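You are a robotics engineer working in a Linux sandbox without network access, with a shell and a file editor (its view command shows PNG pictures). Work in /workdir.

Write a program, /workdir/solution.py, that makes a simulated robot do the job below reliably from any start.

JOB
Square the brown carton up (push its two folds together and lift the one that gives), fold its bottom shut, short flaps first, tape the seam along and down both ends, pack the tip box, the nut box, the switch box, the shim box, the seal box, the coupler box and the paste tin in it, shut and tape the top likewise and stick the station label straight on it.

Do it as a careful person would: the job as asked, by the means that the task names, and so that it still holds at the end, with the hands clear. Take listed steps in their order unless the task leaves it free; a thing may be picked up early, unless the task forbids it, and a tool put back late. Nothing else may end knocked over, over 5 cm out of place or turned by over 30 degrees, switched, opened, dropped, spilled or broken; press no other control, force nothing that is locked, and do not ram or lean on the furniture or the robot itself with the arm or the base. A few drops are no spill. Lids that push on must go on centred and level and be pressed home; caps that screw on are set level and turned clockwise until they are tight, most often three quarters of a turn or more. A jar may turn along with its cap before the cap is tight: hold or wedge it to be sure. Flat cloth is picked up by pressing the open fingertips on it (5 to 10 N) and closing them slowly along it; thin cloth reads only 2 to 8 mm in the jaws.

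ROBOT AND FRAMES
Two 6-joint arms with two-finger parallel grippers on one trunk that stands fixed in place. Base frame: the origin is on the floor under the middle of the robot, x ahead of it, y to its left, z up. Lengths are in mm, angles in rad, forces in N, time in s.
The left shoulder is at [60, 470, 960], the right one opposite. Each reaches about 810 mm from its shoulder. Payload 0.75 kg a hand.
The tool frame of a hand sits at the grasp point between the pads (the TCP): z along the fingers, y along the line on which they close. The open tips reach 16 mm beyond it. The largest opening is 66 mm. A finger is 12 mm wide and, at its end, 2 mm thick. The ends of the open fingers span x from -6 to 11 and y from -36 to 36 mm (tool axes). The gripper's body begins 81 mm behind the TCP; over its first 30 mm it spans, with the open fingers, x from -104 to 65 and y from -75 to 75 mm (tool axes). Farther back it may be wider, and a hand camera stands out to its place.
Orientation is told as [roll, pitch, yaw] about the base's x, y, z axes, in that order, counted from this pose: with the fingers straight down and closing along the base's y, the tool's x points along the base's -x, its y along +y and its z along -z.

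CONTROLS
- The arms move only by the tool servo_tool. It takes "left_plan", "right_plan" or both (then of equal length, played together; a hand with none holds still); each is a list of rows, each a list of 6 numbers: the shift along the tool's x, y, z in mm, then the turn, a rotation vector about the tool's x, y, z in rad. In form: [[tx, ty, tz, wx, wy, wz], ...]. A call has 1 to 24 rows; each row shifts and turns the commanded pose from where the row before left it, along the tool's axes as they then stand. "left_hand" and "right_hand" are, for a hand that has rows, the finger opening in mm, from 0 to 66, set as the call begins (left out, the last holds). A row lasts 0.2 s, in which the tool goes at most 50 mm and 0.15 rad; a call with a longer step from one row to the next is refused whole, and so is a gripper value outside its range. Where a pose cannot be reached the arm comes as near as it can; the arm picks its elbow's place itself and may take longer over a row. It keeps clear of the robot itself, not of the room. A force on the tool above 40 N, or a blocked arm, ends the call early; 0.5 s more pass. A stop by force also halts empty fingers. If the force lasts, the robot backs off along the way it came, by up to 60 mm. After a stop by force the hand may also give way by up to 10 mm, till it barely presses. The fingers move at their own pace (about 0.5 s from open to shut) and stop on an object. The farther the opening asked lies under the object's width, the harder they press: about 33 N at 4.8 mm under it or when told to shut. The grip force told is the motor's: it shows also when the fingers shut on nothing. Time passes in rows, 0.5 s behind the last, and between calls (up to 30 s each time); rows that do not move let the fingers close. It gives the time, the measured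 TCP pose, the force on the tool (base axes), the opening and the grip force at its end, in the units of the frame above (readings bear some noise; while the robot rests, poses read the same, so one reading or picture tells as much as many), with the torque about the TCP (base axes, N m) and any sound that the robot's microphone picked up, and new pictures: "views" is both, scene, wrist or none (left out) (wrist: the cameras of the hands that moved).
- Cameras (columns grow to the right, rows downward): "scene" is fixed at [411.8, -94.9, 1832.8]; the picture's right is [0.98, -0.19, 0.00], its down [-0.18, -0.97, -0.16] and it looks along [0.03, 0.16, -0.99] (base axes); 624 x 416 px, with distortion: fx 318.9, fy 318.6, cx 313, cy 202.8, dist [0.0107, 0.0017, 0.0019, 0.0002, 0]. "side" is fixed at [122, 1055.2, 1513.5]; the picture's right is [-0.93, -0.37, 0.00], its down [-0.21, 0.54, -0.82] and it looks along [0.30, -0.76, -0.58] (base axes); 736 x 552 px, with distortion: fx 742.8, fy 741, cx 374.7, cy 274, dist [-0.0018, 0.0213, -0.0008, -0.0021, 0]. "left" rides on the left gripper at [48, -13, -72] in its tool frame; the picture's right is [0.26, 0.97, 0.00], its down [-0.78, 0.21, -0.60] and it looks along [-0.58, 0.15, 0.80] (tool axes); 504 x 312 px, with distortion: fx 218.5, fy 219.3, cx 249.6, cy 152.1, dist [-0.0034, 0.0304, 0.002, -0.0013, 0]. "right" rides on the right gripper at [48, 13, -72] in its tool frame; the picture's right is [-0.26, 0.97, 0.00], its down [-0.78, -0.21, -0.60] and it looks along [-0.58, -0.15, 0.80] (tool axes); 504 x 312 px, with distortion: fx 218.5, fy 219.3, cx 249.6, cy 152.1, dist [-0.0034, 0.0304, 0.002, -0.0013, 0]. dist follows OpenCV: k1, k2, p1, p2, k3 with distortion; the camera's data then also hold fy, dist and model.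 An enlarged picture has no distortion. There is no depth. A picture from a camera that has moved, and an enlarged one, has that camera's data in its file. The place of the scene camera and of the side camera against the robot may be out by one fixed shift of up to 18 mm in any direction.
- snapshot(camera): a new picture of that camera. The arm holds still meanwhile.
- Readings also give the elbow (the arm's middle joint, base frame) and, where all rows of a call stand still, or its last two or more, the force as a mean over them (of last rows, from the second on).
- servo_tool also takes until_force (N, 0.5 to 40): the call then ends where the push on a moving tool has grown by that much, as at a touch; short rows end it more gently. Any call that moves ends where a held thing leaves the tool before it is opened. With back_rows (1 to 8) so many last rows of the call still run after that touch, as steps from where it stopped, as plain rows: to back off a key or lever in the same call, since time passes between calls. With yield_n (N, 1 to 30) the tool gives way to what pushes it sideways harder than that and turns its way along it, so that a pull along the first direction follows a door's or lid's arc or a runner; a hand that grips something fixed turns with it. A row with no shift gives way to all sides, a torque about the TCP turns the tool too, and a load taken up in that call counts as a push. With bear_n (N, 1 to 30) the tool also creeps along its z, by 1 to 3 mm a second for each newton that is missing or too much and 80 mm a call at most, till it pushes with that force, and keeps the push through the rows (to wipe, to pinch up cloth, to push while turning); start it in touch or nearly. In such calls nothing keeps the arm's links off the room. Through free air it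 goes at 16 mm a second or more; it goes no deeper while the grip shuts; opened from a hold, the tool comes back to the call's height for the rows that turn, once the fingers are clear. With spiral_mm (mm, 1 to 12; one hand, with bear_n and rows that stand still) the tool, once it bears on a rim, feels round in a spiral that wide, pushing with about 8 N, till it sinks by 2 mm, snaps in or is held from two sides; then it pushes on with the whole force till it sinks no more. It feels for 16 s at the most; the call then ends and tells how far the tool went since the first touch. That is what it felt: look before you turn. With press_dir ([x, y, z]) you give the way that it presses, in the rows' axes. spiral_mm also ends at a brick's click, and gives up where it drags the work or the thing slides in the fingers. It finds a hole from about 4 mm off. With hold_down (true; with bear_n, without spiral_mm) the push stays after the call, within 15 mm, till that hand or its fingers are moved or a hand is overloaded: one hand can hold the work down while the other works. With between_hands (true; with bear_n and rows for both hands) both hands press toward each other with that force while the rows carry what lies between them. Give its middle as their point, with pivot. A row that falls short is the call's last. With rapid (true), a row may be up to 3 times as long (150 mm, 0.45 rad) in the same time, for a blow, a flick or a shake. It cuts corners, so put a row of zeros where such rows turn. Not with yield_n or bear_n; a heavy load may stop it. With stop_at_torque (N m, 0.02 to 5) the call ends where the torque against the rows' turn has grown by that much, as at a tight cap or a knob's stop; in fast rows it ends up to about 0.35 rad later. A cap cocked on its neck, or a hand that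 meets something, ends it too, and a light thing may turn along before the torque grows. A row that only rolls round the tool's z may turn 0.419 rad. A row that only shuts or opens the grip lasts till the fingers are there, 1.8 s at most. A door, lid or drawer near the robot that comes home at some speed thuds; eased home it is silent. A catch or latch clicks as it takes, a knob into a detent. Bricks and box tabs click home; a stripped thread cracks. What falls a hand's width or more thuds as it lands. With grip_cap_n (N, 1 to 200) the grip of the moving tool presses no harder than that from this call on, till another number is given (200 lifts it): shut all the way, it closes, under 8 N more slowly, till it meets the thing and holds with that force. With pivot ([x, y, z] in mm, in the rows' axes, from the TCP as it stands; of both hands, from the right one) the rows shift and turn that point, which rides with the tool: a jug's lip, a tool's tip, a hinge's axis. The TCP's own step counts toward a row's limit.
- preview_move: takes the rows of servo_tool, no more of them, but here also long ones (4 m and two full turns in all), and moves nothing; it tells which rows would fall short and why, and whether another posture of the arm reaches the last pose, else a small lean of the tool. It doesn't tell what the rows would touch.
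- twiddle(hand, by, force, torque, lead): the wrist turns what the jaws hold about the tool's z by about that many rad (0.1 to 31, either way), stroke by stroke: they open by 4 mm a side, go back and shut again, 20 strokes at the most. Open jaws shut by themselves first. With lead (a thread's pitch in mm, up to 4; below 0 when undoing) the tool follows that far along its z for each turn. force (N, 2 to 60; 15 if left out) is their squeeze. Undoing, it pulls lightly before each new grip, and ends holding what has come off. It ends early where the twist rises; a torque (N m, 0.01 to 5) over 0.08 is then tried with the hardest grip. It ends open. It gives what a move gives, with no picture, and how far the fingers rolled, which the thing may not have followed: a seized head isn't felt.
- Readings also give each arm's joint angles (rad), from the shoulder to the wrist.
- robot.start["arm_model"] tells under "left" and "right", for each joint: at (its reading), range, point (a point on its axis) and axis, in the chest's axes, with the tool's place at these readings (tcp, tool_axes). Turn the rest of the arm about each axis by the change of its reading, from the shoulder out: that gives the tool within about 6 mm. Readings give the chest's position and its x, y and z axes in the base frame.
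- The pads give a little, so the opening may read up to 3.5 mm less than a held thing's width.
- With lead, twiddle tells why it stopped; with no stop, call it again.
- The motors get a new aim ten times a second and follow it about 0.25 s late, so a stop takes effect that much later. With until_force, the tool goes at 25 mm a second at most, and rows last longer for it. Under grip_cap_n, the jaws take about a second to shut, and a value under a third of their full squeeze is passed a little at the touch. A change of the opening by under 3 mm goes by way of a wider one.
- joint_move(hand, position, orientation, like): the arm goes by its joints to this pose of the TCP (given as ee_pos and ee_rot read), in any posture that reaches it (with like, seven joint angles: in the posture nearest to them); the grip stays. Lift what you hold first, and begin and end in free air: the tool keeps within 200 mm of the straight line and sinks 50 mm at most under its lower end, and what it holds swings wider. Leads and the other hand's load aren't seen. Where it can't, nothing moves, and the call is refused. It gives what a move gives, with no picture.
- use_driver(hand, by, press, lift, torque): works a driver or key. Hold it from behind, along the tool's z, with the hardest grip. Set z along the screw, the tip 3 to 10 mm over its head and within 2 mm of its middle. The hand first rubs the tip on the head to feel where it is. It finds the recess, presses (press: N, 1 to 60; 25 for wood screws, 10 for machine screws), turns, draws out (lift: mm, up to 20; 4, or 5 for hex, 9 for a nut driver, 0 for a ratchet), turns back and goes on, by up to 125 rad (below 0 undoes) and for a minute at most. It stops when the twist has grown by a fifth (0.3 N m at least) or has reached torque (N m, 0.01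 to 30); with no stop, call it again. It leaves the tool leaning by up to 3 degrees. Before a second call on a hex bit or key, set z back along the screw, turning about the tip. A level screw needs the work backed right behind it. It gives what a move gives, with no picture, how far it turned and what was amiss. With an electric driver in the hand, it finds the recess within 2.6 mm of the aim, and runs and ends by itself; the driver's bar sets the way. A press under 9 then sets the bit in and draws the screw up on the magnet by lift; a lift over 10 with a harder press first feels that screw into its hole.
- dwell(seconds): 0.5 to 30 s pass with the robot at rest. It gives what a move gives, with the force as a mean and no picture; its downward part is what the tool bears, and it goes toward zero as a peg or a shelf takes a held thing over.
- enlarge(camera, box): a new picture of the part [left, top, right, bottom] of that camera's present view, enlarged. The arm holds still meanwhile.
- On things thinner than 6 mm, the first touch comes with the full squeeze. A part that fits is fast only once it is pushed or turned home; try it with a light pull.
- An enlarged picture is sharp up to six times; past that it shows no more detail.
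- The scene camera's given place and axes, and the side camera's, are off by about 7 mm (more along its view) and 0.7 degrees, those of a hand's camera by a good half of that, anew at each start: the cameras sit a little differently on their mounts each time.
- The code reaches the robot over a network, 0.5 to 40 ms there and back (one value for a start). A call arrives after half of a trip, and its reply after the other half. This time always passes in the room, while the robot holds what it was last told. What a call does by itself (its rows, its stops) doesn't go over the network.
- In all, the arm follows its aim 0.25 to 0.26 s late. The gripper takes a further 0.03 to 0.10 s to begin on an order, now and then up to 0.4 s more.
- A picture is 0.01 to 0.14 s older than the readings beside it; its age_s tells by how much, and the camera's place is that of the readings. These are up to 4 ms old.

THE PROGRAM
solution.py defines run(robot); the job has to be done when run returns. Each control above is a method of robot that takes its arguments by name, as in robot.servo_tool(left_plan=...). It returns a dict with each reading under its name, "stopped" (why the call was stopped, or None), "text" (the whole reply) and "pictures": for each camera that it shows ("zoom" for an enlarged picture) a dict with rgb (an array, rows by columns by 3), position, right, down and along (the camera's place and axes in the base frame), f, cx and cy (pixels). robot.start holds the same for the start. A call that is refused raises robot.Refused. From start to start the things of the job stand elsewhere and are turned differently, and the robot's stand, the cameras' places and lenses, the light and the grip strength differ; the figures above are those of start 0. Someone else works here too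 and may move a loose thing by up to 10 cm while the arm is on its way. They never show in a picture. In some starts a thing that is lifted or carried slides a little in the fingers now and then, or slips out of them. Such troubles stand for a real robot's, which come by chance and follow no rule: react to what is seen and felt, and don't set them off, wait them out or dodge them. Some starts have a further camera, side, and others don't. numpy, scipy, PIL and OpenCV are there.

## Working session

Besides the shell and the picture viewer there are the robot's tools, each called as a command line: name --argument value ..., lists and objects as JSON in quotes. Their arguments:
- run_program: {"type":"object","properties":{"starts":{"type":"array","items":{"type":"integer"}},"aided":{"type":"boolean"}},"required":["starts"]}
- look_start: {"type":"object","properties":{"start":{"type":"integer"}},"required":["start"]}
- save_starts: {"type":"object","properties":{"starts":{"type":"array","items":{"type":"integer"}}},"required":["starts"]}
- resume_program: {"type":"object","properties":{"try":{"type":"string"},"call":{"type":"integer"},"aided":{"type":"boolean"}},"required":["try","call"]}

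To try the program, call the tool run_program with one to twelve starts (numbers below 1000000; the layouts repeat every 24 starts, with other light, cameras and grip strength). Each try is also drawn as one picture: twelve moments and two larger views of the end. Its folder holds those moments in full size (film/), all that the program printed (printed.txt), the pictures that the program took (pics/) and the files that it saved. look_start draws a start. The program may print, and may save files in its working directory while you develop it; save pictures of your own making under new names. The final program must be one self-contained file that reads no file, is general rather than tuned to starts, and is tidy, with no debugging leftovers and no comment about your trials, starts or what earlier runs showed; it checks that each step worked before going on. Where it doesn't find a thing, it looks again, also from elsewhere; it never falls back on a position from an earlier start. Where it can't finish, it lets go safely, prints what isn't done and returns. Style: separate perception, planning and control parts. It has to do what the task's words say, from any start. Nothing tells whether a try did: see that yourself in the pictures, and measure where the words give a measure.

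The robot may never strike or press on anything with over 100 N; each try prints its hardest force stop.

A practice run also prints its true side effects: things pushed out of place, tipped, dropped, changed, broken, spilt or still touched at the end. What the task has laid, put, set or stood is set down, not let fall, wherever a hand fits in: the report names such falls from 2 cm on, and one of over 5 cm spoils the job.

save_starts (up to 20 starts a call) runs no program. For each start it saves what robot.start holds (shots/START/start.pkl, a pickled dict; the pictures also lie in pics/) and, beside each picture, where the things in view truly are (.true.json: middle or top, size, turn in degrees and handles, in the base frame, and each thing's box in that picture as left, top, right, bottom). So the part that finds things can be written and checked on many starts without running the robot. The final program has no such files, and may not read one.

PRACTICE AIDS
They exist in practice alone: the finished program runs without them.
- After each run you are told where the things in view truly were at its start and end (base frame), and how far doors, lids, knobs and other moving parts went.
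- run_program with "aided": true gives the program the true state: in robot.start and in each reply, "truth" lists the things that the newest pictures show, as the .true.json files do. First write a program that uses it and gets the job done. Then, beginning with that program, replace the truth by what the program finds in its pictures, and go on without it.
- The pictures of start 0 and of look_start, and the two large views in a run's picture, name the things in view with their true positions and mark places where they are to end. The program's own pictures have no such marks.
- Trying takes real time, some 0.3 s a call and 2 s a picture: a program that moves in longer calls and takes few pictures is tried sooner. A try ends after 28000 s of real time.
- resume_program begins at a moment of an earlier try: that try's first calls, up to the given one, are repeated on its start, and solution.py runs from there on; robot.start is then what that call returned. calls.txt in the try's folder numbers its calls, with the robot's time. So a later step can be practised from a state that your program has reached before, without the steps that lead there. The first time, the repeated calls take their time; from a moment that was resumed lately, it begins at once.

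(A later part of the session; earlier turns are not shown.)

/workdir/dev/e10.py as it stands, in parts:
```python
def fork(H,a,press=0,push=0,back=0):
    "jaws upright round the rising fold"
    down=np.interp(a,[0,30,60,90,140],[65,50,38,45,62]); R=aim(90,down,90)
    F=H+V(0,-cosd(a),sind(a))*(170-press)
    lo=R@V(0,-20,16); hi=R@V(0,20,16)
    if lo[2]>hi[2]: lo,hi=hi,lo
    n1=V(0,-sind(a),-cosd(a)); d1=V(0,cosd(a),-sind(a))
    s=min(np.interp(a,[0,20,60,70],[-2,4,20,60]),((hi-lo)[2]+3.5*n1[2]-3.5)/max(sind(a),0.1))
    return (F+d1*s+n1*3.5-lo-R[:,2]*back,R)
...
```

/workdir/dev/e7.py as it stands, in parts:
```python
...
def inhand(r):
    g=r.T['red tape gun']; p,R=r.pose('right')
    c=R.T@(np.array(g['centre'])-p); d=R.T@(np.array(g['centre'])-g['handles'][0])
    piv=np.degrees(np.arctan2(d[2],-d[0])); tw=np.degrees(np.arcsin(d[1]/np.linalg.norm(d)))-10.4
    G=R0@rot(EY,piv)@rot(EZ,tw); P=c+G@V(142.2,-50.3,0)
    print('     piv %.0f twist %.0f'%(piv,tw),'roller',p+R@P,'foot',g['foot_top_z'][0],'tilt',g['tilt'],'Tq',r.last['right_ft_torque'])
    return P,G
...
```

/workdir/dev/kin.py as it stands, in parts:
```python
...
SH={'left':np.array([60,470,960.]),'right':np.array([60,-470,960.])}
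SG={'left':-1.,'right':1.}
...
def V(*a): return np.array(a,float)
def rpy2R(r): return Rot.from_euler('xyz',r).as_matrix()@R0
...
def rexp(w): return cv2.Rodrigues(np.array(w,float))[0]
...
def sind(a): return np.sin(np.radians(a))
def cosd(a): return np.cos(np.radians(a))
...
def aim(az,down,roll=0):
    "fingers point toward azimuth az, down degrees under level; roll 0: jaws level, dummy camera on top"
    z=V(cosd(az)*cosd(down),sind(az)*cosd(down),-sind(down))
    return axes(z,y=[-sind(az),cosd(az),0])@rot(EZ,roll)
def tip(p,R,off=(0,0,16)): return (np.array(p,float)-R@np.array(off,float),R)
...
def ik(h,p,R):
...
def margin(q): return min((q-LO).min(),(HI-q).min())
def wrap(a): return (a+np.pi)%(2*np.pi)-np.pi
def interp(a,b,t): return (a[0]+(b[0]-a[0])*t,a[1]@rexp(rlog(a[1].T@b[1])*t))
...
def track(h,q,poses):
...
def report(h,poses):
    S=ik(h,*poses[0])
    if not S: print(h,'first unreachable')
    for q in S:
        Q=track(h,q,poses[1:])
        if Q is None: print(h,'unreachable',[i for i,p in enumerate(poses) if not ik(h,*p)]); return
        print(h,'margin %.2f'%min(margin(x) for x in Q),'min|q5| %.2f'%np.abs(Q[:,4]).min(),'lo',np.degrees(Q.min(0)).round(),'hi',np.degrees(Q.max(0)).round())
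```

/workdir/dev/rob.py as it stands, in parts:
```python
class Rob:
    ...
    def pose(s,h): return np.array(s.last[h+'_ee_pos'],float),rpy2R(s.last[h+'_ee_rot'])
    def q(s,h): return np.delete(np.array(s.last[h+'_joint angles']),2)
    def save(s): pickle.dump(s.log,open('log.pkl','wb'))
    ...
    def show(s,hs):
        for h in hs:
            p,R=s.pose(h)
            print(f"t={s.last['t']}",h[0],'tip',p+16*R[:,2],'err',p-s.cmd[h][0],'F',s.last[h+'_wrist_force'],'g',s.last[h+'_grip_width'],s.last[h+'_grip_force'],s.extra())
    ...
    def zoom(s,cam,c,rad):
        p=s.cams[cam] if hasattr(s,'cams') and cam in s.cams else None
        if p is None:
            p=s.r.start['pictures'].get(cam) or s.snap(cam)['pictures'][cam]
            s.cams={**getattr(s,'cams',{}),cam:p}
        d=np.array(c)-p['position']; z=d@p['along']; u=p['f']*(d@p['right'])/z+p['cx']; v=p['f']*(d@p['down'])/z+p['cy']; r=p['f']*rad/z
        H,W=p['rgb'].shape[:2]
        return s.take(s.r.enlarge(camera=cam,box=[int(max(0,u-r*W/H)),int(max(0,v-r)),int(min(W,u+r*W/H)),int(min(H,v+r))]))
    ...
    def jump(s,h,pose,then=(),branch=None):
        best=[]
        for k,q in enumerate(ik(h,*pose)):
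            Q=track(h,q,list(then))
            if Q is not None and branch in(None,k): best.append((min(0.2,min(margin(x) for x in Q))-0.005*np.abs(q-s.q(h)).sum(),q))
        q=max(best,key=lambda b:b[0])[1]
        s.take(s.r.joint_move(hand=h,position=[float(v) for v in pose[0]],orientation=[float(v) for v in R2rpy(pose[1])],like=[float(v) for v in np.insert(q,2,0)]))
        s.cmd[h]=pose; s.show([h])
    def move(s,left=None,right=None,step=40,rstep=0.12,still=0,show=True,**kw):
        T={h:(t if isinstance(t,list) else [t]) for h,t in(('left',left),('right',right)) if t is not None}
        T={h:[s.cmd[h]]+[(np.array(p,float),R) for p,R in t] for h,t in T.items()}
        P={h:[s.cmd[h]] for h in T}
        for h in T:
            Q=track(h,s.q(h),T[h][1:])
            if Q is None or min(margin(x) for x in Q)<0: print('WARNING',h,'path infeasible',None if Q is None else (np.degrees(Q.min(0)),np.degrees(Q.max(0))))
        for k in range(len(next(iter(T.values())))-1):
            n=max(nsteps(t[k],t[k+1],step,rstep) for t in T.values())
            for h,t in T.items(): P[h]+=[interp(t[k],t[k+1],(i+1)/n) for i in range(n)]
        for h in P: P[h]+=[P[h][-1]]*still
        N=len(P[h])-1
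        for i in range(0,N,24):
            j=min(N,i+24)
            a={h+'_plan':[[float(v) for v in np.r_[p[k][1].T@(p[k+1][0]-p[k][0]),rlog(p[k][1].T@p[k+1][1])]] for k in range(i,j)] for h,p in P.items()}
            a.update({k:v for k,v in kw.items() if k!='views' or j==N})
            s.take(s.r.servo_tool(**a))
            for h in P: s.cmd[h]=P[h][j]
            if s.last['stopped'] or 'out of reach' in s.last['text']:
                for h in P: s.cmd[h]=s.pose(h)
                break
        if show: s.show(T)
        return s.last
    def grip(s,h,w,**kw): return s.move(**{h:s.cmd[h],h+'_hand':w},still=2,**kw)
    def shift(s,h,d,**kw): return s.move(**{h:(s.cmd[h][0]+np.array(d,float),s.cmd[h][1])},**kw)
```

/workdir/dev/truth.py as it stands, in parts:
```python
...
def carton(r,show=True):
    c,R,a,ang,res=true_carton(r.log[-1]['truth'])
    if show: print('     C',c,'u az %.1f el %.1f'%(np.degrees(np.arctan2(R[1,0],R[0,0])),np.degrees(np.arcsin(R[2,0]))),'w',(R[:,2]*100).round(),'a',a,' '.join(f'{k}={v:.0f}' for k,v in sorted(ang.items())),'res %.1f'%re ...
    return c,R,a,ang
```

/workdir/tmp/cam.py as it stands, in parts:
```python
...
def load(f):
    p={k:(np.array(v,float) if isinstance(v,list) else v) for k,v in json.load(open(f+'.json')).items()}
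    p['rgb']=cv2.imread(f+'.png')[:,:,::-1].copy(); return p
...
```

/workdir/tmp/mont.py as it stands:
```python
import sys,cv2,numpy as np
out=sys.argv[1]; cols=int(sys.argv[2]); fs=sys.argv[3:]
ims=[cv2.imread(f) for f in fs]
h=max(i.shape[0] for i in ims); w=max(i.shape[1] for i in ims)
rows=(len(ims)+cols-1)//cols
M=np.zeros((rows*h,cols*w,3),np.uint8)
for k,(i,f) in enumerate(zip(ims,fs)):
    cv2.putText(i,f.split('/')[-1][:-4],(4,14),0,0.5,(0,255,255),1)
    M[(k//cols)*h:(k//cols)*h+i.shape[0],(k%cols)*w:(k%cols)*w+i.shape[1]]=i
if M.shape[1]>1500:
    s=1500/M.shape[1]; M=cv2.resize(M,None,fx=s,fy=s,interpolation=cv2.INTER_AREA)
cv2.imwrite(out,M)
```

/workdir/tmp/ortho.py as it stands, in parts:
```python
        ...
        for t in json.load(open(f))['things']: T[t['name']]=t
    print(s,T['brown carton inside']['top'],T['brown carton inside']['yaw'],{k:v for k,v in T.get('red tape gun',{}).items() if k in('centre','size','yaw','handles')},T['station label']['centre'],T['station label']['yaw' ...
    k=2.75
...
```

View /workdir/tmp/a.png

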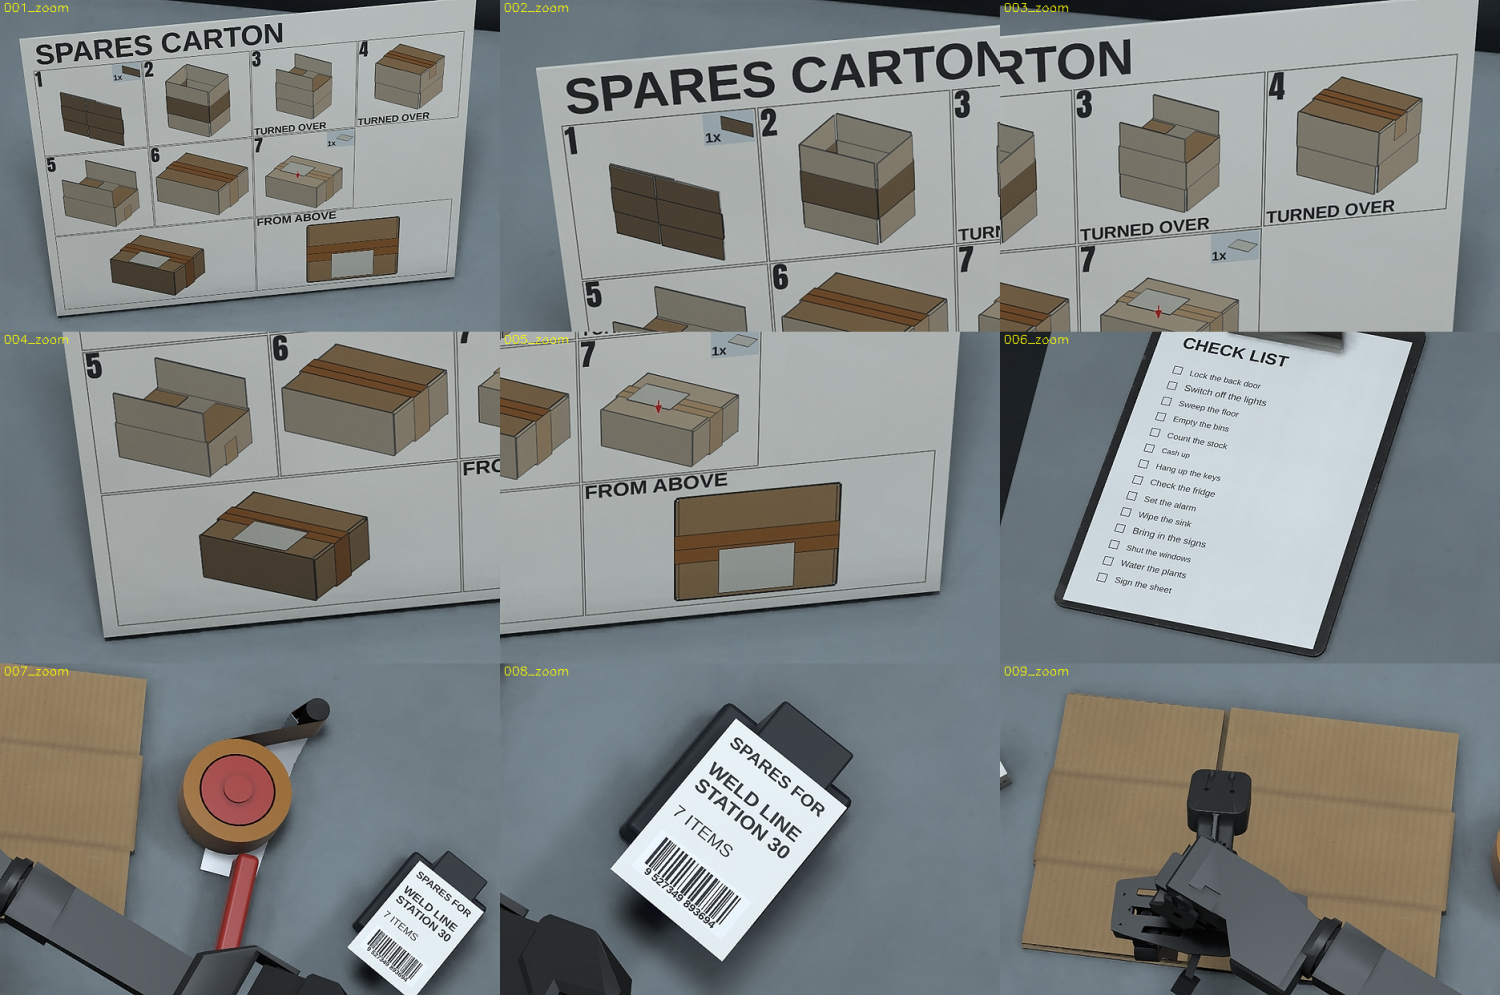

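```bash
cd /workdir && python3 tmp/mont.py tmp/a.png 3 runs/005_start1/pics/00[2-8]_*.png runs/009_start12/pics/0[0-9][1-9]_zoom.png runs/009_start12/pics/010_zoom.png 2>/dev/null || python3 tmp/mont.py tmp/a.png 3 runs/005_start1/pics/00[2-8]_*.png runs/009_start12/pics/*zoom.png; ls runs/009_start12/pics runs/011_start12/pics runs/012_start12/pics | tr '\n' ' '
```

```text
runs/009_start12/pics: 000_left.json 000_left.png 000_right.json 000_right.png 000_scene.json 000_scene.png 000_side.json 000_side.png 003_right.json 003_right.png 005_zoom.json 005_zoom.png 006_right.json 006_right.png 007_zoom.json 007_zoom.png 011_right.json 011_right.png 012_zoom.json 012_zoom.png  runs/011_start12/pics: 013_right.json 013_right.png 014_side.json 014_side.png 015_zoom.json 015_zoom.png 026_zoom.json 026_zoom.png 029_zoom.json 029_zoom.png 032_zoom.json 032_zoom.png 034_zoom.json 034_zoom.png 037_zoom.json 037_zoom.png 039_zoom.json 039_zoom.png 043_zoom.json 043_zoom.png  runs/012_start12/pics: 013_right.json 013_right.png 014_side.json 014_side.png 015_zoom.json 015_zoom.png 021_zoom.json 021_zoom.png 029_scene.json 029_scene.png 030_zoom.json 030_zoom.png 038_zoom.json 038_zoom.png 041_zoom.json 041_zoom.png 
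```

View /workdir/tmp/a.png

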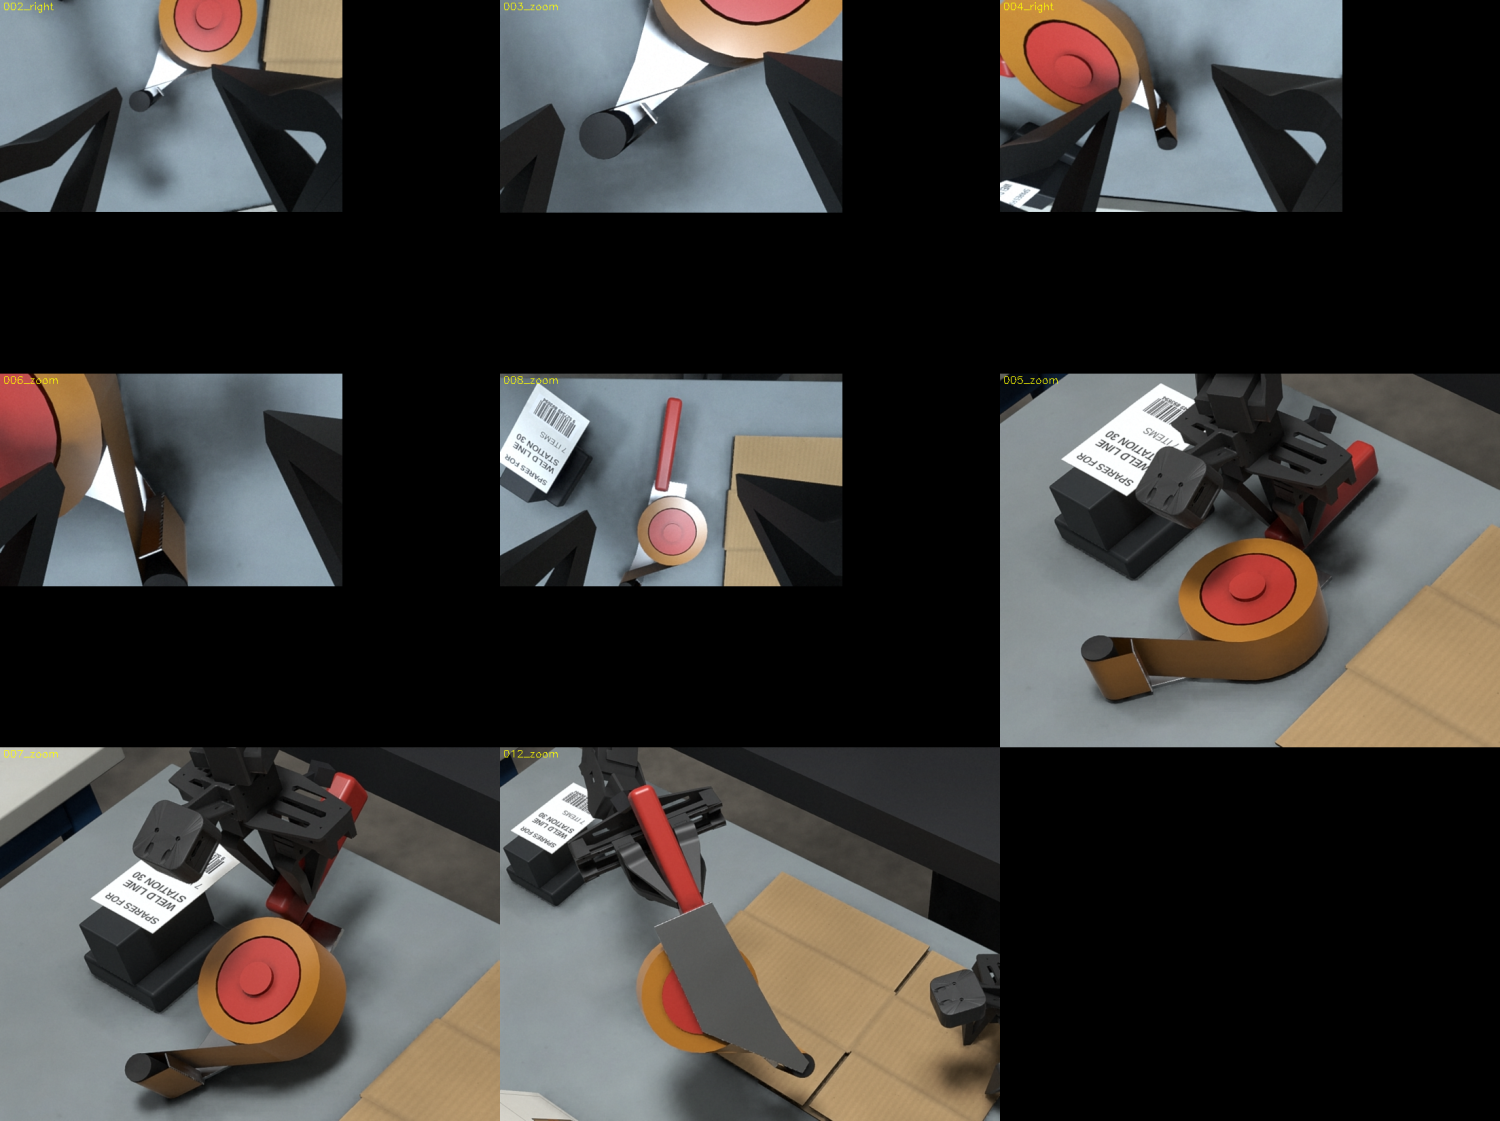

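```bash
cd /workdir && python3 - <<'E'
import pickle
d={}
for i in range(24):
    s=pickle.load(open(f'shots/{i}/start.pkl','rb'))
    d[round(float(s['pictures']['scene']['f']),1)]=i
open('dev/truth.py','a').write(f"STARTS={d}\ndef which(robot): return STARTS.get(round(float(robot.start['pictures']['scene']['f']),1))\n")
print(d)
E
python3 - <<'E'
s=open('/workdir/dev/rob.py').read()
s=s.replace("            for h in P: s.cmd[h]=P[h][j]\n","            for h in P: s.cmd[h]=P[h][j]\n            s.log[-1]['cmd']=dict(s.cmd); s.log[-1]['path']={h:P[h][i:j+1] for h in P}\n")
s=s.replace("        s.cmd[h]=pose; s.show([h])","        s.cmd[h]=pose; s.log[-1]['cmd']=dict(s.cmd); s.log[-1]['jump']=h; s.show([h])")
open('/workdir/dev/rob.py','w').write(s)
E
cat > dev/e11.py <<'E'
def fork(H,a,press=0,back=0):
    "jaws upright round the rising fold"
    down=np.interp(a,[0,30,60,90,140],[65,50,38,45,62]); R=aim(90,down,90)
    F=H+V(0,-cosd(a),sind(a))*(170-press)
    lo=R@V(0,-20,16); hi=R@V(0,20,16)
    if lo[2]>hi[2]: lo,hi=hi,lo
    n1=V(0,-sind(a),-cosd(a)); d1=V(0,cosd(a),-sind(a))
    s=min(np.interp(a,[0,20,60,70],[6,12,20,60]),((hi-lo)[2]+3.5*n1[2]-3.5)/max(sind(a),0.1))
    return (F+d1*s+n1*3.5-lo-R[:,2]*back,R)
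def expA(robot):
    r=Rob(robot)
    RL=aim(90,107); H=V(413,-15,743.5)
    r.jump('left',tip([413,240,800],RL))
    f0=fork(H,0)
    r.jump('right',(f0[0]+V(0,-20,60),f0[1]),[fork(H,a) for a in range(0,141,10)])
    r.cmd={h:r.pose(h) for h in r.cmd}
    r.move(left=tip([413,238,746],RL),right=(f0[0]+V(0,-20,4),f0[1]),left_hand=50,right_hand=40,step=15)
    r.move(left=tip([413,222,744],RL),right=(f0[0]+V(0,0,3),f0[1]),step=5)
    r.zoom('side',[413,0,800],200); carton(r)
    r.move(right=[fork(H,a) for a in (5,10,15,20,30)],step=8)
    if carton(r)[2]<15: r.save(); return
    S=[(40,0,17),(50,-10,19),(60,-20,21),(70,-30,23),(75,-35,25)]
    r.move(right=[fork(H+V(0,d,0),a,(a>65)*4) for a,d,l in S],left=[tip([413,230+d,744],aim(90,90+l)) for a,d,l in S],step=10)
    r.zoom('side',[413,0,800],200); carton(r)
    H=H+V(0,-35,0)
    r.move(left=[tip([413,215,780],RL),tip([413,350,900],RL)]); carton(r)
    for amax in (125,135,145):
        a=carton(r,False)[2]
        if amax>125: r.move(right=fork(H,a,back=25),show=False); r.move(right=fork(H,a,5),step=10,show=False)
        r.move(right=[fork(H,b,5) for b in np.linspace(a,amax,8)],step=12); r.zoom('side',[413,0,800],200); carton(r)
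        r.move(right=[fork(H,b,5) for b in np.linspace(amax,90,6)],step=12); carton(r)
        r.move(right=fork(H,90,back=80),step=8,show=False); carton(r)
    r.zoom('side',[413,0,800],200)
    r.save()
def expB(robot):
    r=Rob(robot); rng=np.random.default_rng(1)
    def rnd(h,near=None):
        s=-SG[h]
        for _ in range(2000):
            if near is None:
                p=V(rng.uniform(300,560),s*rng.uniform(130,400),rng.uniform(880,1000))
                az=np.degrees(np.arctan2(*(p-SH[h])[1::-1]))+rng.uniform(-20,20)
                P=(p,aim(az,rng.uniform(65,95),rng.uniform(-40,40)))
            else: P=(near[0]+rng.normal(0,8,3),near[1]@rexp(rng.normal(0,0.03,3)))
            Q=track(h,r.q(h),[P])
            if Q is not None and min(margin(x) for x in Q)>0.15 and np.abs(Q[:,4]).min()>0.25: return P
    for i in range(14):
        r.move(left=rnd('left'),right=rnd('right'),show=False,views='wrist')
        for k in range(3): r.move(left=rnd('left',r.cmd['left']),right=rnd('right',r.cmd['right']),show=False)
    r.jump('right',rnd('right'))
    r.move(right=r.cmd['right'],still=2)
    for d in (40,-40,-40,40): r.shift('right',[0,0,d])
    r.save()
def expC(robot):
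    r=Rob(robot)
    def lab():
        r.zoom('side',r.pose('right')[0]+V(40,0,0),110); t=r.T['station label']; print('    L',t['centre'],t['yaw'],t['tilt'],t['foot_top_z'],t['size'])
    R=aim(0,35,90); p=V(346,-445,815)
    for roll in (90,-90): report('right',[tip(p+V(-20,0,10),aim(0,35,roll)),tip(p+V(15,0,0),aim(0,35,roll))])
    r.jump('right',tip(p+V(-10,0,100),R),[tip(p+V(-25,0,0),R)]); r.cmd={h:r.pose(h) for h in r.cmd}
    r.move(right=tip(p+V(-15,0,-3),R),right_hand=36,views='wrist'); lab()
    r.move(right=tip(p+V(14,0,-3),R),step=10,views='wrist'); lab()
    r.grip('right',0,views='wrist'); lab()
    r.shift('right',[-20,0,5],step=5); lab()
    r.shift('right',[0,0,100],step=15,views='wrist'); lab()
    r.move(right=[tip([350,-100,915],R),tip([350,-100,860],R)],step=25,views='wrist'); lab()
    for z in (820,790,765):
        r.move(right=tip([350,-100,z],R),step=10); lab()
    r.grip('right',20); lab()
    r.shift('right',[-40,0,10],step=10); lab()
    r.shift('right',[0,0,100],step=15,views='wrist'); lab()
    r.save()
def run(robot):
    {12:expA,13:expB,14:expC}[which(robot)](robot)
E
./mk e11.py
```

```text
{318.9: 0, 564.1: 10, 413.1: 2, 502.1: 3, 326.1: 4, 520.6: 5, 453.8: 6, 399.3: 7, 301.1: 9, 410.4: 11, 374.4: 12, 407.0: 13, 374.3: 14, 385.6: 15, 412.4: 16, 376.3: 17, 405.4: 18, 389.0: 19, 457.0: 20, 375.4: 21, 370.6: 22, 393.2: 23}
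```

run_program --starts '[12,13,14]' --aided true

```text
start 12: the program ran to its end; ended at 10 s after 6 calls; force stops 0; side effects: spares left is still touched; picture: runs/016_start12/film.png
truly, at the start (base frame, mm): brown carton middle [413.0, 105.0, 742.0], turned -90.0 degrees; tip box middle [298.0, 305.0, 756.0], turned -87.0 degrees; brown carton inside top [368.0, 105.0, 828.0], turned -90.0 degrees; nut box middle [298.0, 410.0, 758.0], turned -94.0 degrees; switch box middle [378.0, 305.0, 754.0], turned -92.0 degrees; shim box middle [378.0, 410.0, 751.0], turned -85.0 degrees; seal box middle [458.0, 305.0, 755.0], turned -88.0 degrees; coupler box middle [458.0, 410.0, 755.0], turned -93.0 degrees; paste tin middle [538.0, 330.0, 757.0], turned -90.0 degrees; station label middle [403.0, -445.0, 815.0], turned -90.0 degrees; brown carton back bottom flap middle [319.0, -65.0, 752.0], turned to 0.0 degrees (shut 90.0, open 0.0); brown carton back wall middle [413.0, -65.0, 752.0], turned to 178.0 degrees (shut 90.0, open 0.0); brown carton front bottom flap middle [319.0, 105.0, 742.0], turned to 0.0 degrees (shut 90.0, open 0.0); brown carton left bottom flap middle [323.0, 140.0, 749.0], turned to 0.0 degrees (shut 90.0, open 0.0); brown carton left wall middle [413.0, 140.0, 749.0], turned to 2.0 degrees (shut 90.0, open 0.0); brown carton left top flap middle [503.0, 140.0, 749.0], turned to 0.0 degrees (shut 90.0, open 0.0)
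truly, at the end (base frame, mm): brown carton middle [411.0, 98.0, 742.0], turned -89.0 degrees; tip box middle [298.0, 305.0, 756.0], turned -87.0 degrees; brown carton inside top [366.0, 96.0, 829.0], turned -89.0 degrees; nut box middle [298.0, 410.0, 758.0], turned -94.0 degrees; switch box middle [378.0, 305.0, 754.0], turned -92.0 degrees; shim box middle [378.0, 410.0, 751.0], turned -85.0 degrees; seal box middle [458.0, 305.0, 755.0], turned -88.0 degrees; coupler box middle [458.0, 410.0, 755.0], turned -93.0 degrees; paste tin middle [538.0, 330.0, 757.0], turned -90.0 degrees; station label middle [403.0, -445.0, 815.0], turned -90.0 degrees; brown carton left wall middle [410.0, 133.0, 749.0], turned to 2.0 degrees (shut 90.0, open 0.0); brown carton back wall middle [415.0, -72.0, 751.0], turned to 178.0 degrees (shut 90.0, open 0.0); brown carton left top flap middle [500.0, 135.0, 749.0], turned to 0.0 degrees (shut 90.0, open 0.0); brown carton left bottom flap middle [320.0, 131.0, 749.0], turned to 0.0 degrees (shut 90.0, open 0.0); brown carton back bottom flap middle [321.0, -74.0, 751.0], turned to 0.0 degrees (shut 90.0, open 0.0); brown carton back top flap middle [509.0, -70.0, 751.0], turned to 0.0 degrees (shut 90.0, open 0.0)
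truly, parts that move: brown carton back bottom flap turns from 90 (shut) to 0 (open) degrees: 0 at the start, 0 to 0 on the way, 0 at the end; brown carton back wall turns from 90 (shut) to 0 (open) degrees: 178 at the start, 178 to 178 on the way, 178 at the end; brown carton front bottom flap turns from 90 (shut) to 0 (open) degrees: 0 at the start, 0 to 0 on the way, 0 at the end; brown carton left bottom flap turns from 90 (shut) to 0 (open) degrees: 0 at the start, 0 to 0 on the way, 0 at the end; brown carton left wall turns from 90 (shut) to 0 (open) degrees: 2 at the start, 2 to 2 on the way, 2 at the end; brown carton left top flap turns from 90 (shut) to 0 (open) degrees: 0 at the start, 0 to 0 on the way, 0 at the end; brown carton front top flap turns from 90 (shut) to 0 (open) degrees: 0 at the start, 0 to 0 on the way, 0 at the end; brown carton back top flap turns from 90 (shut) to 0 (open) degrees: 0 at the start, 0 to 0 on the way, 0 at the end
t=1.7 l tip [410.6 240.  797.7] err [-2.2 -0.1 -2.3] F [0.3, 0.4, 3.0] g 66.0 0.1 
t=3.6 r tip [ 407.9 -183.5  794.2] err [ -4.5  -2.4 -14.2] F [7.9, 3.3, -4.1] g 66.0 0.1 
t=5.0 l tip [414.6 240.9 747.3] err [1.5 2.8 1.3] F [0.3, -0.6, 2.3] g 50.0 0.1 
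t=5.0 r tip [ 415.6 -173.1  768.3] err [ 2.2  7.5 15.7] F [-0.6, 2.4, 7.1] g 39.1 0.0 
t=6.5 l tip [412.4 229.9 743.2] err [-0.7  7.7 -0.8] F [-6.3, 4.8, 4.3] g 49.9 0.1 
t=6.5 r tip [ 415.  -164.7  760.6] err [ 1.7 -4.   9. ] F [-6.1, -5.1, 6.1] g 40.1 0.5 
     C [413.   15.8 746.6] u az 91.1 el 0.3 w [100.   2.  -0.] a 2.0 bb=0 lb=0 lt=0 res 0.5
t=9.5 r tip [ 412.7 -136.7  829.8] err [-0.5 -0.2 -1.5] F [6.3, 4.8, -5.5] g 40.0 0.0 
     C [412.8  12.9 746.6] u az 91.3 el 0.3 w [100.   2.  -0.] a 2.0 bb=0 bt=0 lb=0 lt=0 res 0.3

start 13: the program ran to its end; ended at 68 s after 62 calls; force stops 0; side effects: none; picture: runs/016_start13/film.png
truly, at the start (base frame, mm): brown carton middle [413.0, 105.0, 742.0], turned -90.0 degrees; tip box middle [298.0, 305.0, 756.0], turned -87.0 degrees; brown carton inside top [368.0, 105.0, 828.0], turned -90.0 degrees; nut box middle [298.0, 410.0, 758.0], turned -94.0 degrees; switch box middle [378.0, 305.0, 754.0], turned -92.0 degrees; shim box middle [378.0, 410.0, 751.0], turned -85.0 degrees; seal box middle [458.0, 305.0, 755.0], turned -88.0 degrees; coupler box middle [458.0, 410.0, 755.0], turned -93.0 degrees; paste tin middle [538.0, 330.0, 757.0], turned -90.0 degrees; station label middle [403.0, -445.0, 815.0], turned -90.0 degrees; brown carton back bottom flap middle [319.0, -65.0, 752.0], turned to 0.0 degrees (shut 90.0, open 0.0); brown carton front bottom flap middle [319.0, 105.0, 742.0], turned to 0.0 degrees (shut 90.0, open 0.0); brown carton left bottom flap middle [323.0, 140.0, 749.0], turned to 0.0 degrees (shut 90.0, open 0.0); brown carton back wall middle [413.0, -65.0, 752.0], turned to 178.0 degrees (shut 90.0, open 0.0); brown carton left wall middle [413.0, 140.0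, 749.0], turned to 2.0 degrees (shut 90.0, open 0.0); brown carton back top flap middle [507.0, -65.0, 752.0], turned to 0.0 degrees (shut 90.0, open 0.0)
truly, at the end (base frame, mm): brown carton middle [413.0, 105.0, 742.0], turned -90.0 degrees; tip box middle [298.0, 305.0, 756.0], turned -87.0 degrees; brown carton inside top [368.0, 105.0, 828.0], turned -90.0 degrees; nut box middle [298.0, 410.0, 758.0], turned -94.0 degrees; switch box middle [378.0, 305.0, 754.0], turned -92.0 degrees; shim box middle [378.0, 410.0, 751.0], turned -85.0 degrees; seal box middle [458.0, 305.0, 755.0], turned -88.0 degrees; coupler box middle [458.0, 410.0, 755.0], turned -93.0 degrees; paste tin middle [538.0, 330.0, 757.0], turned -90.0 degrees; station label middle [403.0, -445.0, 815.0], turned -90.0 degrees; label feeder middle [429.0, -445.0, 777.0], turned -90.0 degrees; red tape gun middle [431.0, -288.0, 769.0], turned 5.0 degrees; brown carton left wall middle [413.0, 140.0, 749.0], turned to 2.0 degrees (shut 90.0, open 0.0); brown carton left top flap middle [503.0, 140.0, 749.0], turned to 0.0 degrees (shut 90.0, open 0.0); brown carton left bottom flap middle [323.0, 140.0, 749.0], turned to 0.0 degrees (shut 90.0, open 0.0); brown carton front top flap middle [507.0, 105.0, 742.0], turned to 0.0 degrees (shut 90.0, open 0.0)
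truly, parts that move: brown carton back bottom flap turns from 90 (shut) to 0 (open) degrees: 0 at the start, 0 to 0 on the way, 0 at the end; brown carton front bottom flap turns from 90 (shut) to 0 (open) degrees: 0 at the start, 0 to 0 on the way, 0 at the end; brown carton left bottom flap turns from 90 (shut) to 0 (open) degrees: 0 at the start, 0 to 0 on the way, 0 at the end; brown carton back wall turns from 90 (shut) to 0 (open) degrees: 178 at the start, 178 to 178 on the way, 178 at the end; brown carton left wall turns from 90 (shut) to 0 (open) degrees: 2 at the start, 2 to 2 on the way, 2 at the end; brown carton back top flap turns from 90 (shut) to 0 (open) degrees: 0 at the start, 0 to 0 on the way, 0 at the end; brown carton right top flap turns from 90 (shut) to 0 (open) degrees: -0 at the start, -0 to -0 on the way, -0 at the end; brown carton left top flap turns from 90 (shut) to 0 (open) degrees: 0 at the start, 0 to 0 on the way, 0 at the end
t=64.0 r tip [ 515.4 -382.8  910.7] err [-4.7 -1.9 -7.1] F [-7.5, -2.3, -0.9] g 65.9 0.0 
t=65.2 r tip [ 516.2 -382.4  910.8] err [-3.9 -1.5 -7. ] F [-5.3, -1.2, 0.1] g 65.9 0.0 
t=65.9 r tip [ 516.8 -382.   938. ] err [ -3.   -1.1 -19.7] F [1.0, 0.8, -4.4] g 65.9 0.1 
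t=66.6 r tip [ 517.1 -380.1  916.2] err [-3.2  0.8 -1.6] F [1.0, 0.9, 3.1] g 65.9 0.1 
t=67.4 r tip [ 518.8 -378.7  876.7] err [-1.5  2.2 -1.1] F [0.8, -0.3, 2.7] g 65.9 0.1 
t=68.1 r tip [ 515.5 -378.5  899.8] err [ -4.3   2.4 -17.9] F [0.9, 1.0, -3.8] g 65.9 0.1

start 14: the program ran to its end; ended at 22 s after 25 calls; force stops 0; side effects: none; picture: runs/016_start14/film.png
truly, at the start (base frame, mm): brown carton middle [413.0, 105.0, 742.0], turned -90.0 degrees; tip box middle [298.0, 305.0, 756.0], turned -87.0 degrees; brown carton inside top [368.0, 105.0, 828.0], turned -90.0 degrees; nut box middle [298.0, 410.0, 758.0], turned -94.0 degrees; switch box middle [378.0, 305.0, 754.0], turned -92.0 degrees; shim box middle [378.0, 410.0, 751.0], turned -85.0 degrees; seal box middle [458.0, 305.0, 755.0], turned -88.0 degrees; coupler box middle [458.0, 410.0, 755.0], turned -93.0 degrees; paste tin middle [538.0, 330.0, 757.0], turned -90.0 degrees; station label middle [403.0, -445.0, 815.0], turned -90.0 degrees; brown carton back bottom flap middle [319.0, -65.0, 752.0], turned to 0.0 degrees (shut 90.0, open 0.0); brown carton front bottom flap middle [319.0, 105.0, 742.0], turned to 0.0 degrees (shut 90.0, open 0.0); brown carton left bottom flap middle [323.0, 140.0, 749.0], turned to 0.0 degrees (shut 90.0, open 0.0); brown carton right bottom flap middle [323.0, -100.0, 745.0], turned to -0.0 degrees (shut 90.0, open 0.0); brown carton back wall middle [413.0, -65.0, 752.0], turned to 178.0 degrees (shut 90.0, open 0.0); brown carton left wall middle [413.0, 140.0, 749.0], turned to 2.0 degrees (shut 90.0, open 0.0)
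truly, at the end (base frame, mm): brown carton middle [427.0, 94.0, 742.0], turned -99.0 degrees; tip box middle [298.0, 305.0, 756.0], turned -87.0 degrees; brown carton inside top [383.0, 101.0, 828.0], turned -99.0 degrees; nut box middle [298.0, 410.0, 758.0], turned -94.0 degrees; switch box middle [378.0, 305.0, 754.0], turned -92.0 degrees; shim box middle [378.0, 410.0, 751.0], turned -85.0 degrees; seal box middle [458.0, 305.0, 755.0], turned -88.0 degrees; coupler box middle [458.0, 410.0, 755.0], turned -93.0 degrees; paste tin middle [538.0, 330.0, 757.0], turned -90.0 degrees; station label middle [372.0, -108.0, 754.0], turned -100.0 degrees; brown carton right bottom flap middle [305.0, -94.0, 745.0], turned to 0.0 degrees (shut 90.0, open 0.0); brown carton back bottom flap middle [307.0, -58.0, 751.0], turned to 0.3 degrees (shut 90.0, open 0.0); brown carton right wall middle [394.0, -109.0, 745.0], turned to 2.0 degrees (shut 90.0, open 0.0); brown carton back wall middle [399.0, -74.0, 752.0], turned to 178.0 degrees (shut 90.0, open 0.0); brown carton right top flap middle [482.0, -123.0, 745.0], turned to 0.0 degrees (shut 90.0, open 0.0); brown carton back top flap middle [492.0, -89.0, 752.0], turned to 0.0 degrees (shut 90.0, open 0.0)
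truly, parts that move: brown carton back bottom flap turns from 90 (shut) to 0 (open) degrees: 0 at the start, 0 to 0.3 on the way, 0.3 at the end; brown carton front bottom flap turns from 90 (shut) to 0 (open) degrees: 0 at the start, 0 to 0 on the way, 0 at the end; brown carton left bottom flap turns from 90 (shut) to 0 (open) degrees: 0 at the start, 0 to 0 on the way, 0 at the end; brown carton right bottom flap turns from 90 (shut) to 0 (open) degrees: -0 at the start, -0 to -0 on the way, 0 at the end; brown carton back wall turns from 90 (shut) to 0 (open) degrees: 178 at the start, 178 to 178 on the way, 178 at the end; brown carton left wall turns from 90 (shut) to 0 (open) degrees: 2 at the start, 2 to 2 on the way, 2 at the end; brown carton left top flap turns from 90 (shut) to 0 (open) degrees: 0 at the start, 0 to 0 on the way, 0 at the end; brown carton right wall turns from 90 (shut) to 0 (open) degrees: 2 at the start, 2 to 2 on the way, 2 at the end
0.] hi [  16.   13.  174. -165.   57.  -89.]
right margin 0.08 min|q5| 0.96 lo [ 11.   8. 167.  11. -57.  90.] hi [ 16.  13. 174.  15. -55.  91.]
right margin 0.08 min|q5| 0.96 lo [  11.    8.  167. -169.   55.   90.] hi [  16.   13.  174. -165.   57.   91.]
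right margin 0.08 min|q5| 0.96 lo [ 11.   8. 167.  11. -57. -90.] hi [ 16.  13. 174.  15. -55. -89.]
t=3.3 r tip [ 335.5 -443.6  912.1] err [-0.3  1.3 -2.7] F [4.9, 3.4, 0.6] g 66.0 0.1 
t=4.5 r tip [ 333.8 -448.2  814. ] err [ 2.7 -3.   1.8] F [2.9, -0.4, 1.8] g 36.0 0.0 
    L [403.0, -445.0, 815.0] -90.0 0 [814.0, 816.0] [76.0, 114.0, 0.0]
t=5.7 r tip [ 355.5 -447.9  809.2] err [-4.5 -2.8 -2.8] F [-3.8, -0.5, -8.2] g 36.0 0.2 
    L [403.0, -445.0, 815.0] -90.0 0 [814.0, 816.0] [76.0, 114.0, 0.0]
t=7.0 r tip [ 361.2 -447.4  816.5] err [ 1.  -2.3  4.1] F [-8.5, 0.3, 9.7] g 7.9 20.6 
    L [404.0, -445.0, 817.0] -90.0 0 [815.0, 819.0] [76.0, 114.0, 0.0]
t=8.6 r tip [ 354.3 -447.2  825.9] err [13.8 -2.   8.1] F [11.6, -1.2, 6.6] g 1.6 16.5 
    L [398.0, -445.0, 822.0] -90.0 7 [814.0, 830.0] [76.0, 114.0, 0.0]
t=10.5 r tip [ 335.1 -448.6  911.9] err [-4.9 -3.4 -5.1] F [-0.5, 1.4, -3.2] g 0.2 21.3 
    L [368.0, -443.0, 878.0] -90.0 45 [838.0, 918.0] [76.0, 114.0, 0.0]
t=14.5 r tip [ 351.6 -102.7  860.6] err [ 1.5 -2.5  0.4] F [0.0, 1.9, 3.7] g 0.2 20.7 
    L [383.0, -96.0, 826.0] -90.0 49 [784.0, 868.0] [76.0, 114.0, 0.0]
t=15.9 r tip [ 351.4 -103.5  819.9] err [ 1.3 -3.3 -0.3] F [-0.7, -0.5, 2.6] g 0.2 21.3 
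    L [388.0, -98.0, 790.0] -90.0 41 [753.0, 827.0] [76.0, 114.0, 0.0]
t=17.0 r tip [ 351.6 -107.5  788.4] err [ 1.5 -7.2 -1.8] F [-2.0, -5.3, 3.9] g 0.2 21.1 
    L [395.0, -103.0, 774.0] -90.0 20 [753.0, 794.0] [76.0, 114.0, 0.0]
t=18.2 r tip [ 353.  -106.2  767.5] err [ 2.8 -6.   2.3] F [-3.5, -6.9, 9.7] g 0.2 21.0 
    L [397.0, -102.0, 761.0] -90.0 3 [749.0, 774.0] [76.0, 114.0, 0.0]
t=19.6 r tip [ 352.6 -106.4  764.5] err [ 2.5 -6.2 -0.7] F [-1.7, -4.2, 5.1] g 20.1 0.1 
    L [394.0, -102.0, 756.0] -91.0 1 [751.0, 761.0] [76.0, 114.0, 0.0]
t=21.1 r tip [ 313.8 -106.8  764.2] err [  3.7  -6.5 -10.9] F [2.1, 5.9, -6.7] g 20.1 0.0 
    L [372.0, -108.0, 752.0] -100.0 1 [751.0, 753.0] [76.0, 114.0, 0.0]
t=22.3 r tip [ 313.7 -106.3  798.5] err [0. 0. 0.] F [2.5, 6.2, -7.2] g 20.2 0.1 ["right hand out of reach, approached as far as the arm can: row 3 (row 3: the arm would meet the robot's body; short by 9.0 mm and 0.0 rad)"]
    L [372.0, -108.0, 754.0] -100.0 0 [753.0, 754.0] [76.0, 114.0, 0.0]
```

```bash
cd /workdir; ls -lt --time-style=full-iso runs | head -4; tail -qn1 runs/01[678]*/calls.txt
```

```text
total 64
drwxr-xr-x 4 agent agent 4096 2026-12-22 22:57:15.637972531 +0000 016_start13
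drwxr-xr-x 4 agent agent 4096 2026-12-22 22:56:34.313974387 +0000 016_start14
drwxr-xr-x 4 agent agent 4096 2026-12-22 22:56:09.053975521 +0000 016_start12
6 9.5 s servo_tool
62 68.1 s servo_tool
25 22.3 s enlarge
```

```bash
cd /workdir && python3 tmp/mont.py tmp/a.png 4 $(ls runs/016_start14/pics/*.png | grep -v /000_)
```

```text
(no output)
```

View /workdir/tmp/a.png

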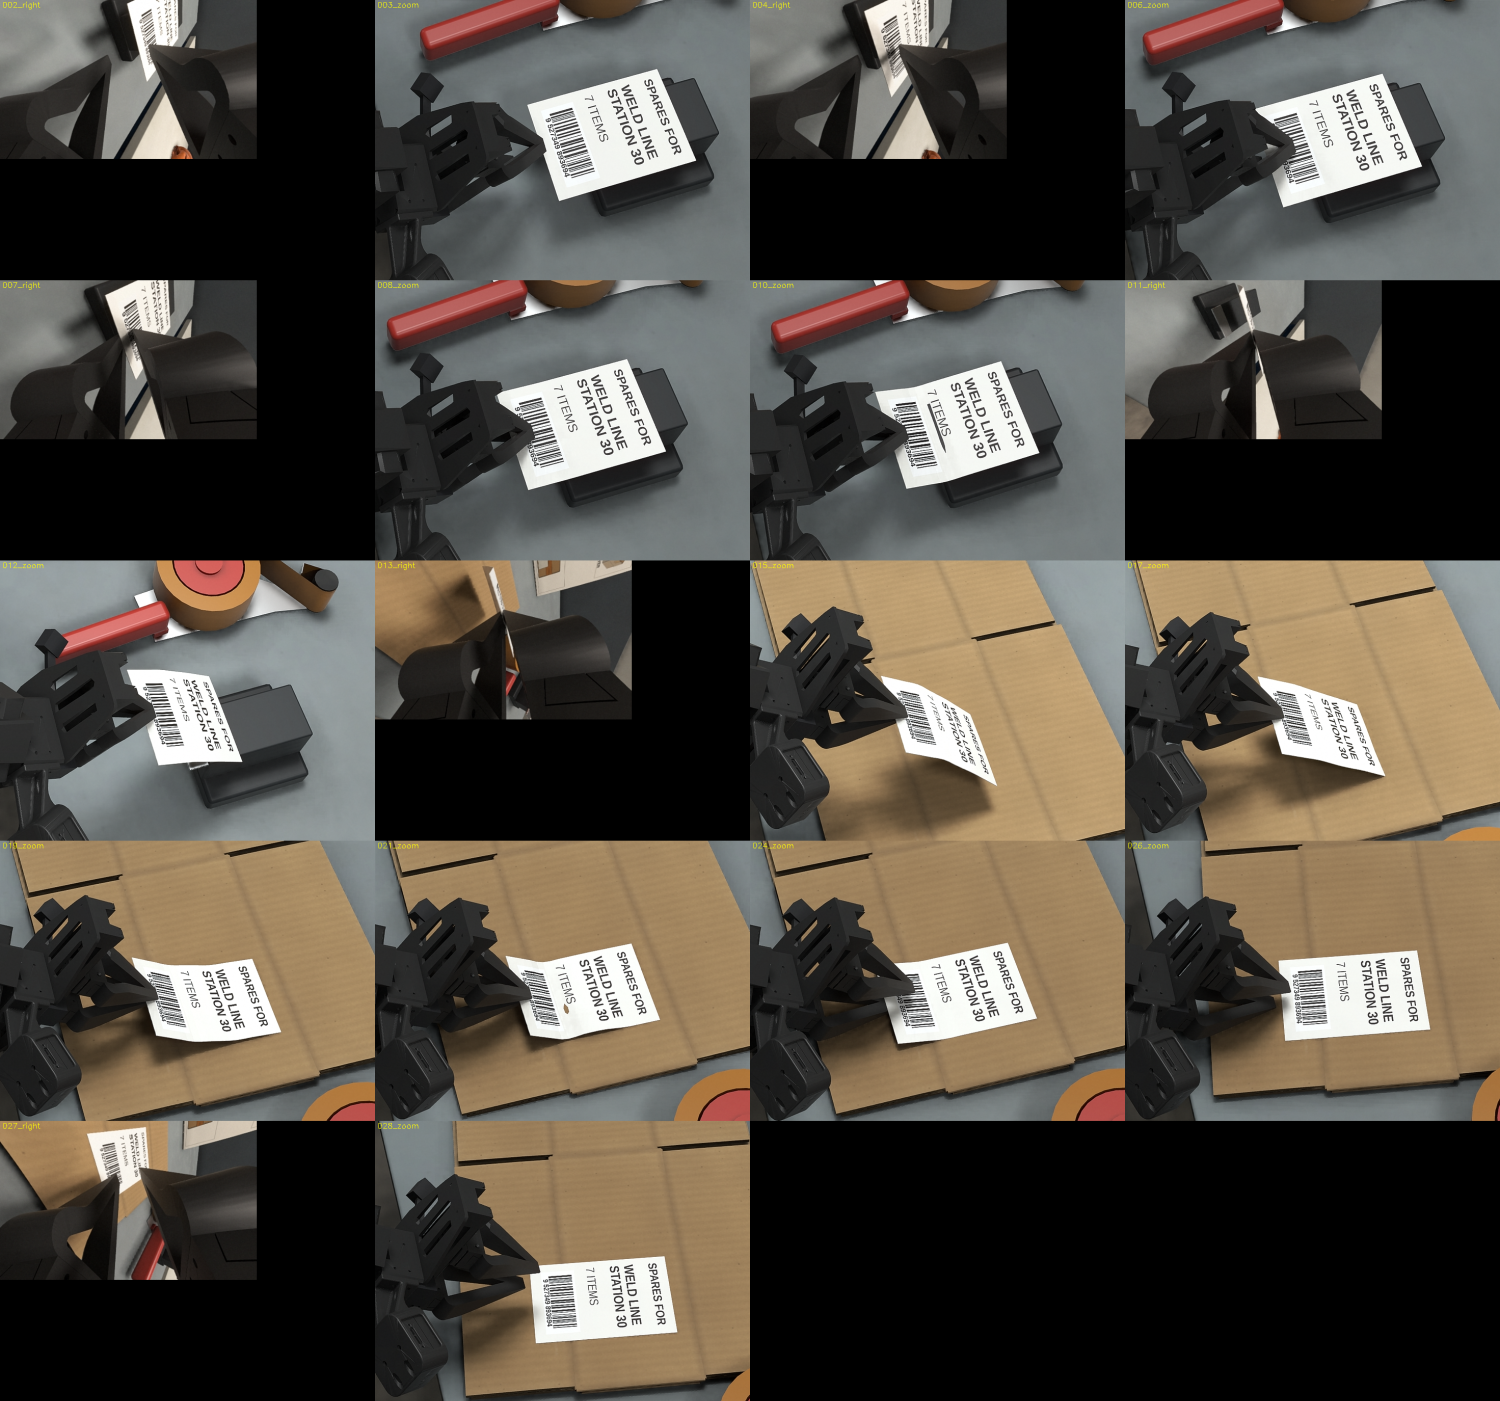

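```bash
cd /workdir
cat > tmp/fr.py <<'E'
exec(open('dev/kin.py').read())
import sys
np.set_printoptions(precision=2)
L=pickle.load(open('runs/016_start13/log.pkl','rb'))
import matplotlib
E
python3 tmp/fr.py; cat > tmp/fr.py <<'E'
exec(open('dev/kin.py').read())
np.set_printoptions(precision=2)
L=pickle.load(open('runs/016_start13/log.pkl','rb'))
img=np.full((900,1500,3),255,np.uint8)
for hi,h in enumerate(('left','right')):
    prev=None; D=[]
    for e in L:
        if 'cmd' not in e: continue
        q=np.delete(e[h+'_joint angles'],2)
        near=lambda P:min(ik(h,*P),key=lambda c:np.abs(wrap(c-q)).sum())
        qm=near((np.array(e[h+'_ee_pos']),rpy2R(e[h+'_ee_rot']))); qc=near(e['cmd'][h])
        if prev is not None: D.append((qc-prev,qm-qc,qm))
        prev=qm
    D=np.degrees(np.array(D))
    for j in range(6):
        ox,oy=250+500*(j%3),225+450*(j//3)
        cv2.line(img,(ox-240,oy),(ox+240,oy),(0,0,0)); cv2.line(img,(ox,oy-200),(ox,oy+200),(0,0,0))
        for k in(-2,-1,1,2): cv2.line(img,(ox-240,oy-k*80),(ox+240,oy-k*80),(220,220,220))
        for d,e in D[:,:2,j]: cv2.circle(img,(int(ox+np.arcsinh(d)*45),int(oy-e*80)),3,(255,0,0) if hi else (0,0,255),-1)
cv2.imwrite('tmp/a.png',img)
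E
python3 tmp/fr.py
```

```text
Traceback (most recent call last):
  File "/workdir/tmp/fr.py", line 5, in <module>
    import matplotlib
ModuleNotFoundError: No module named 'matplotlib'
```

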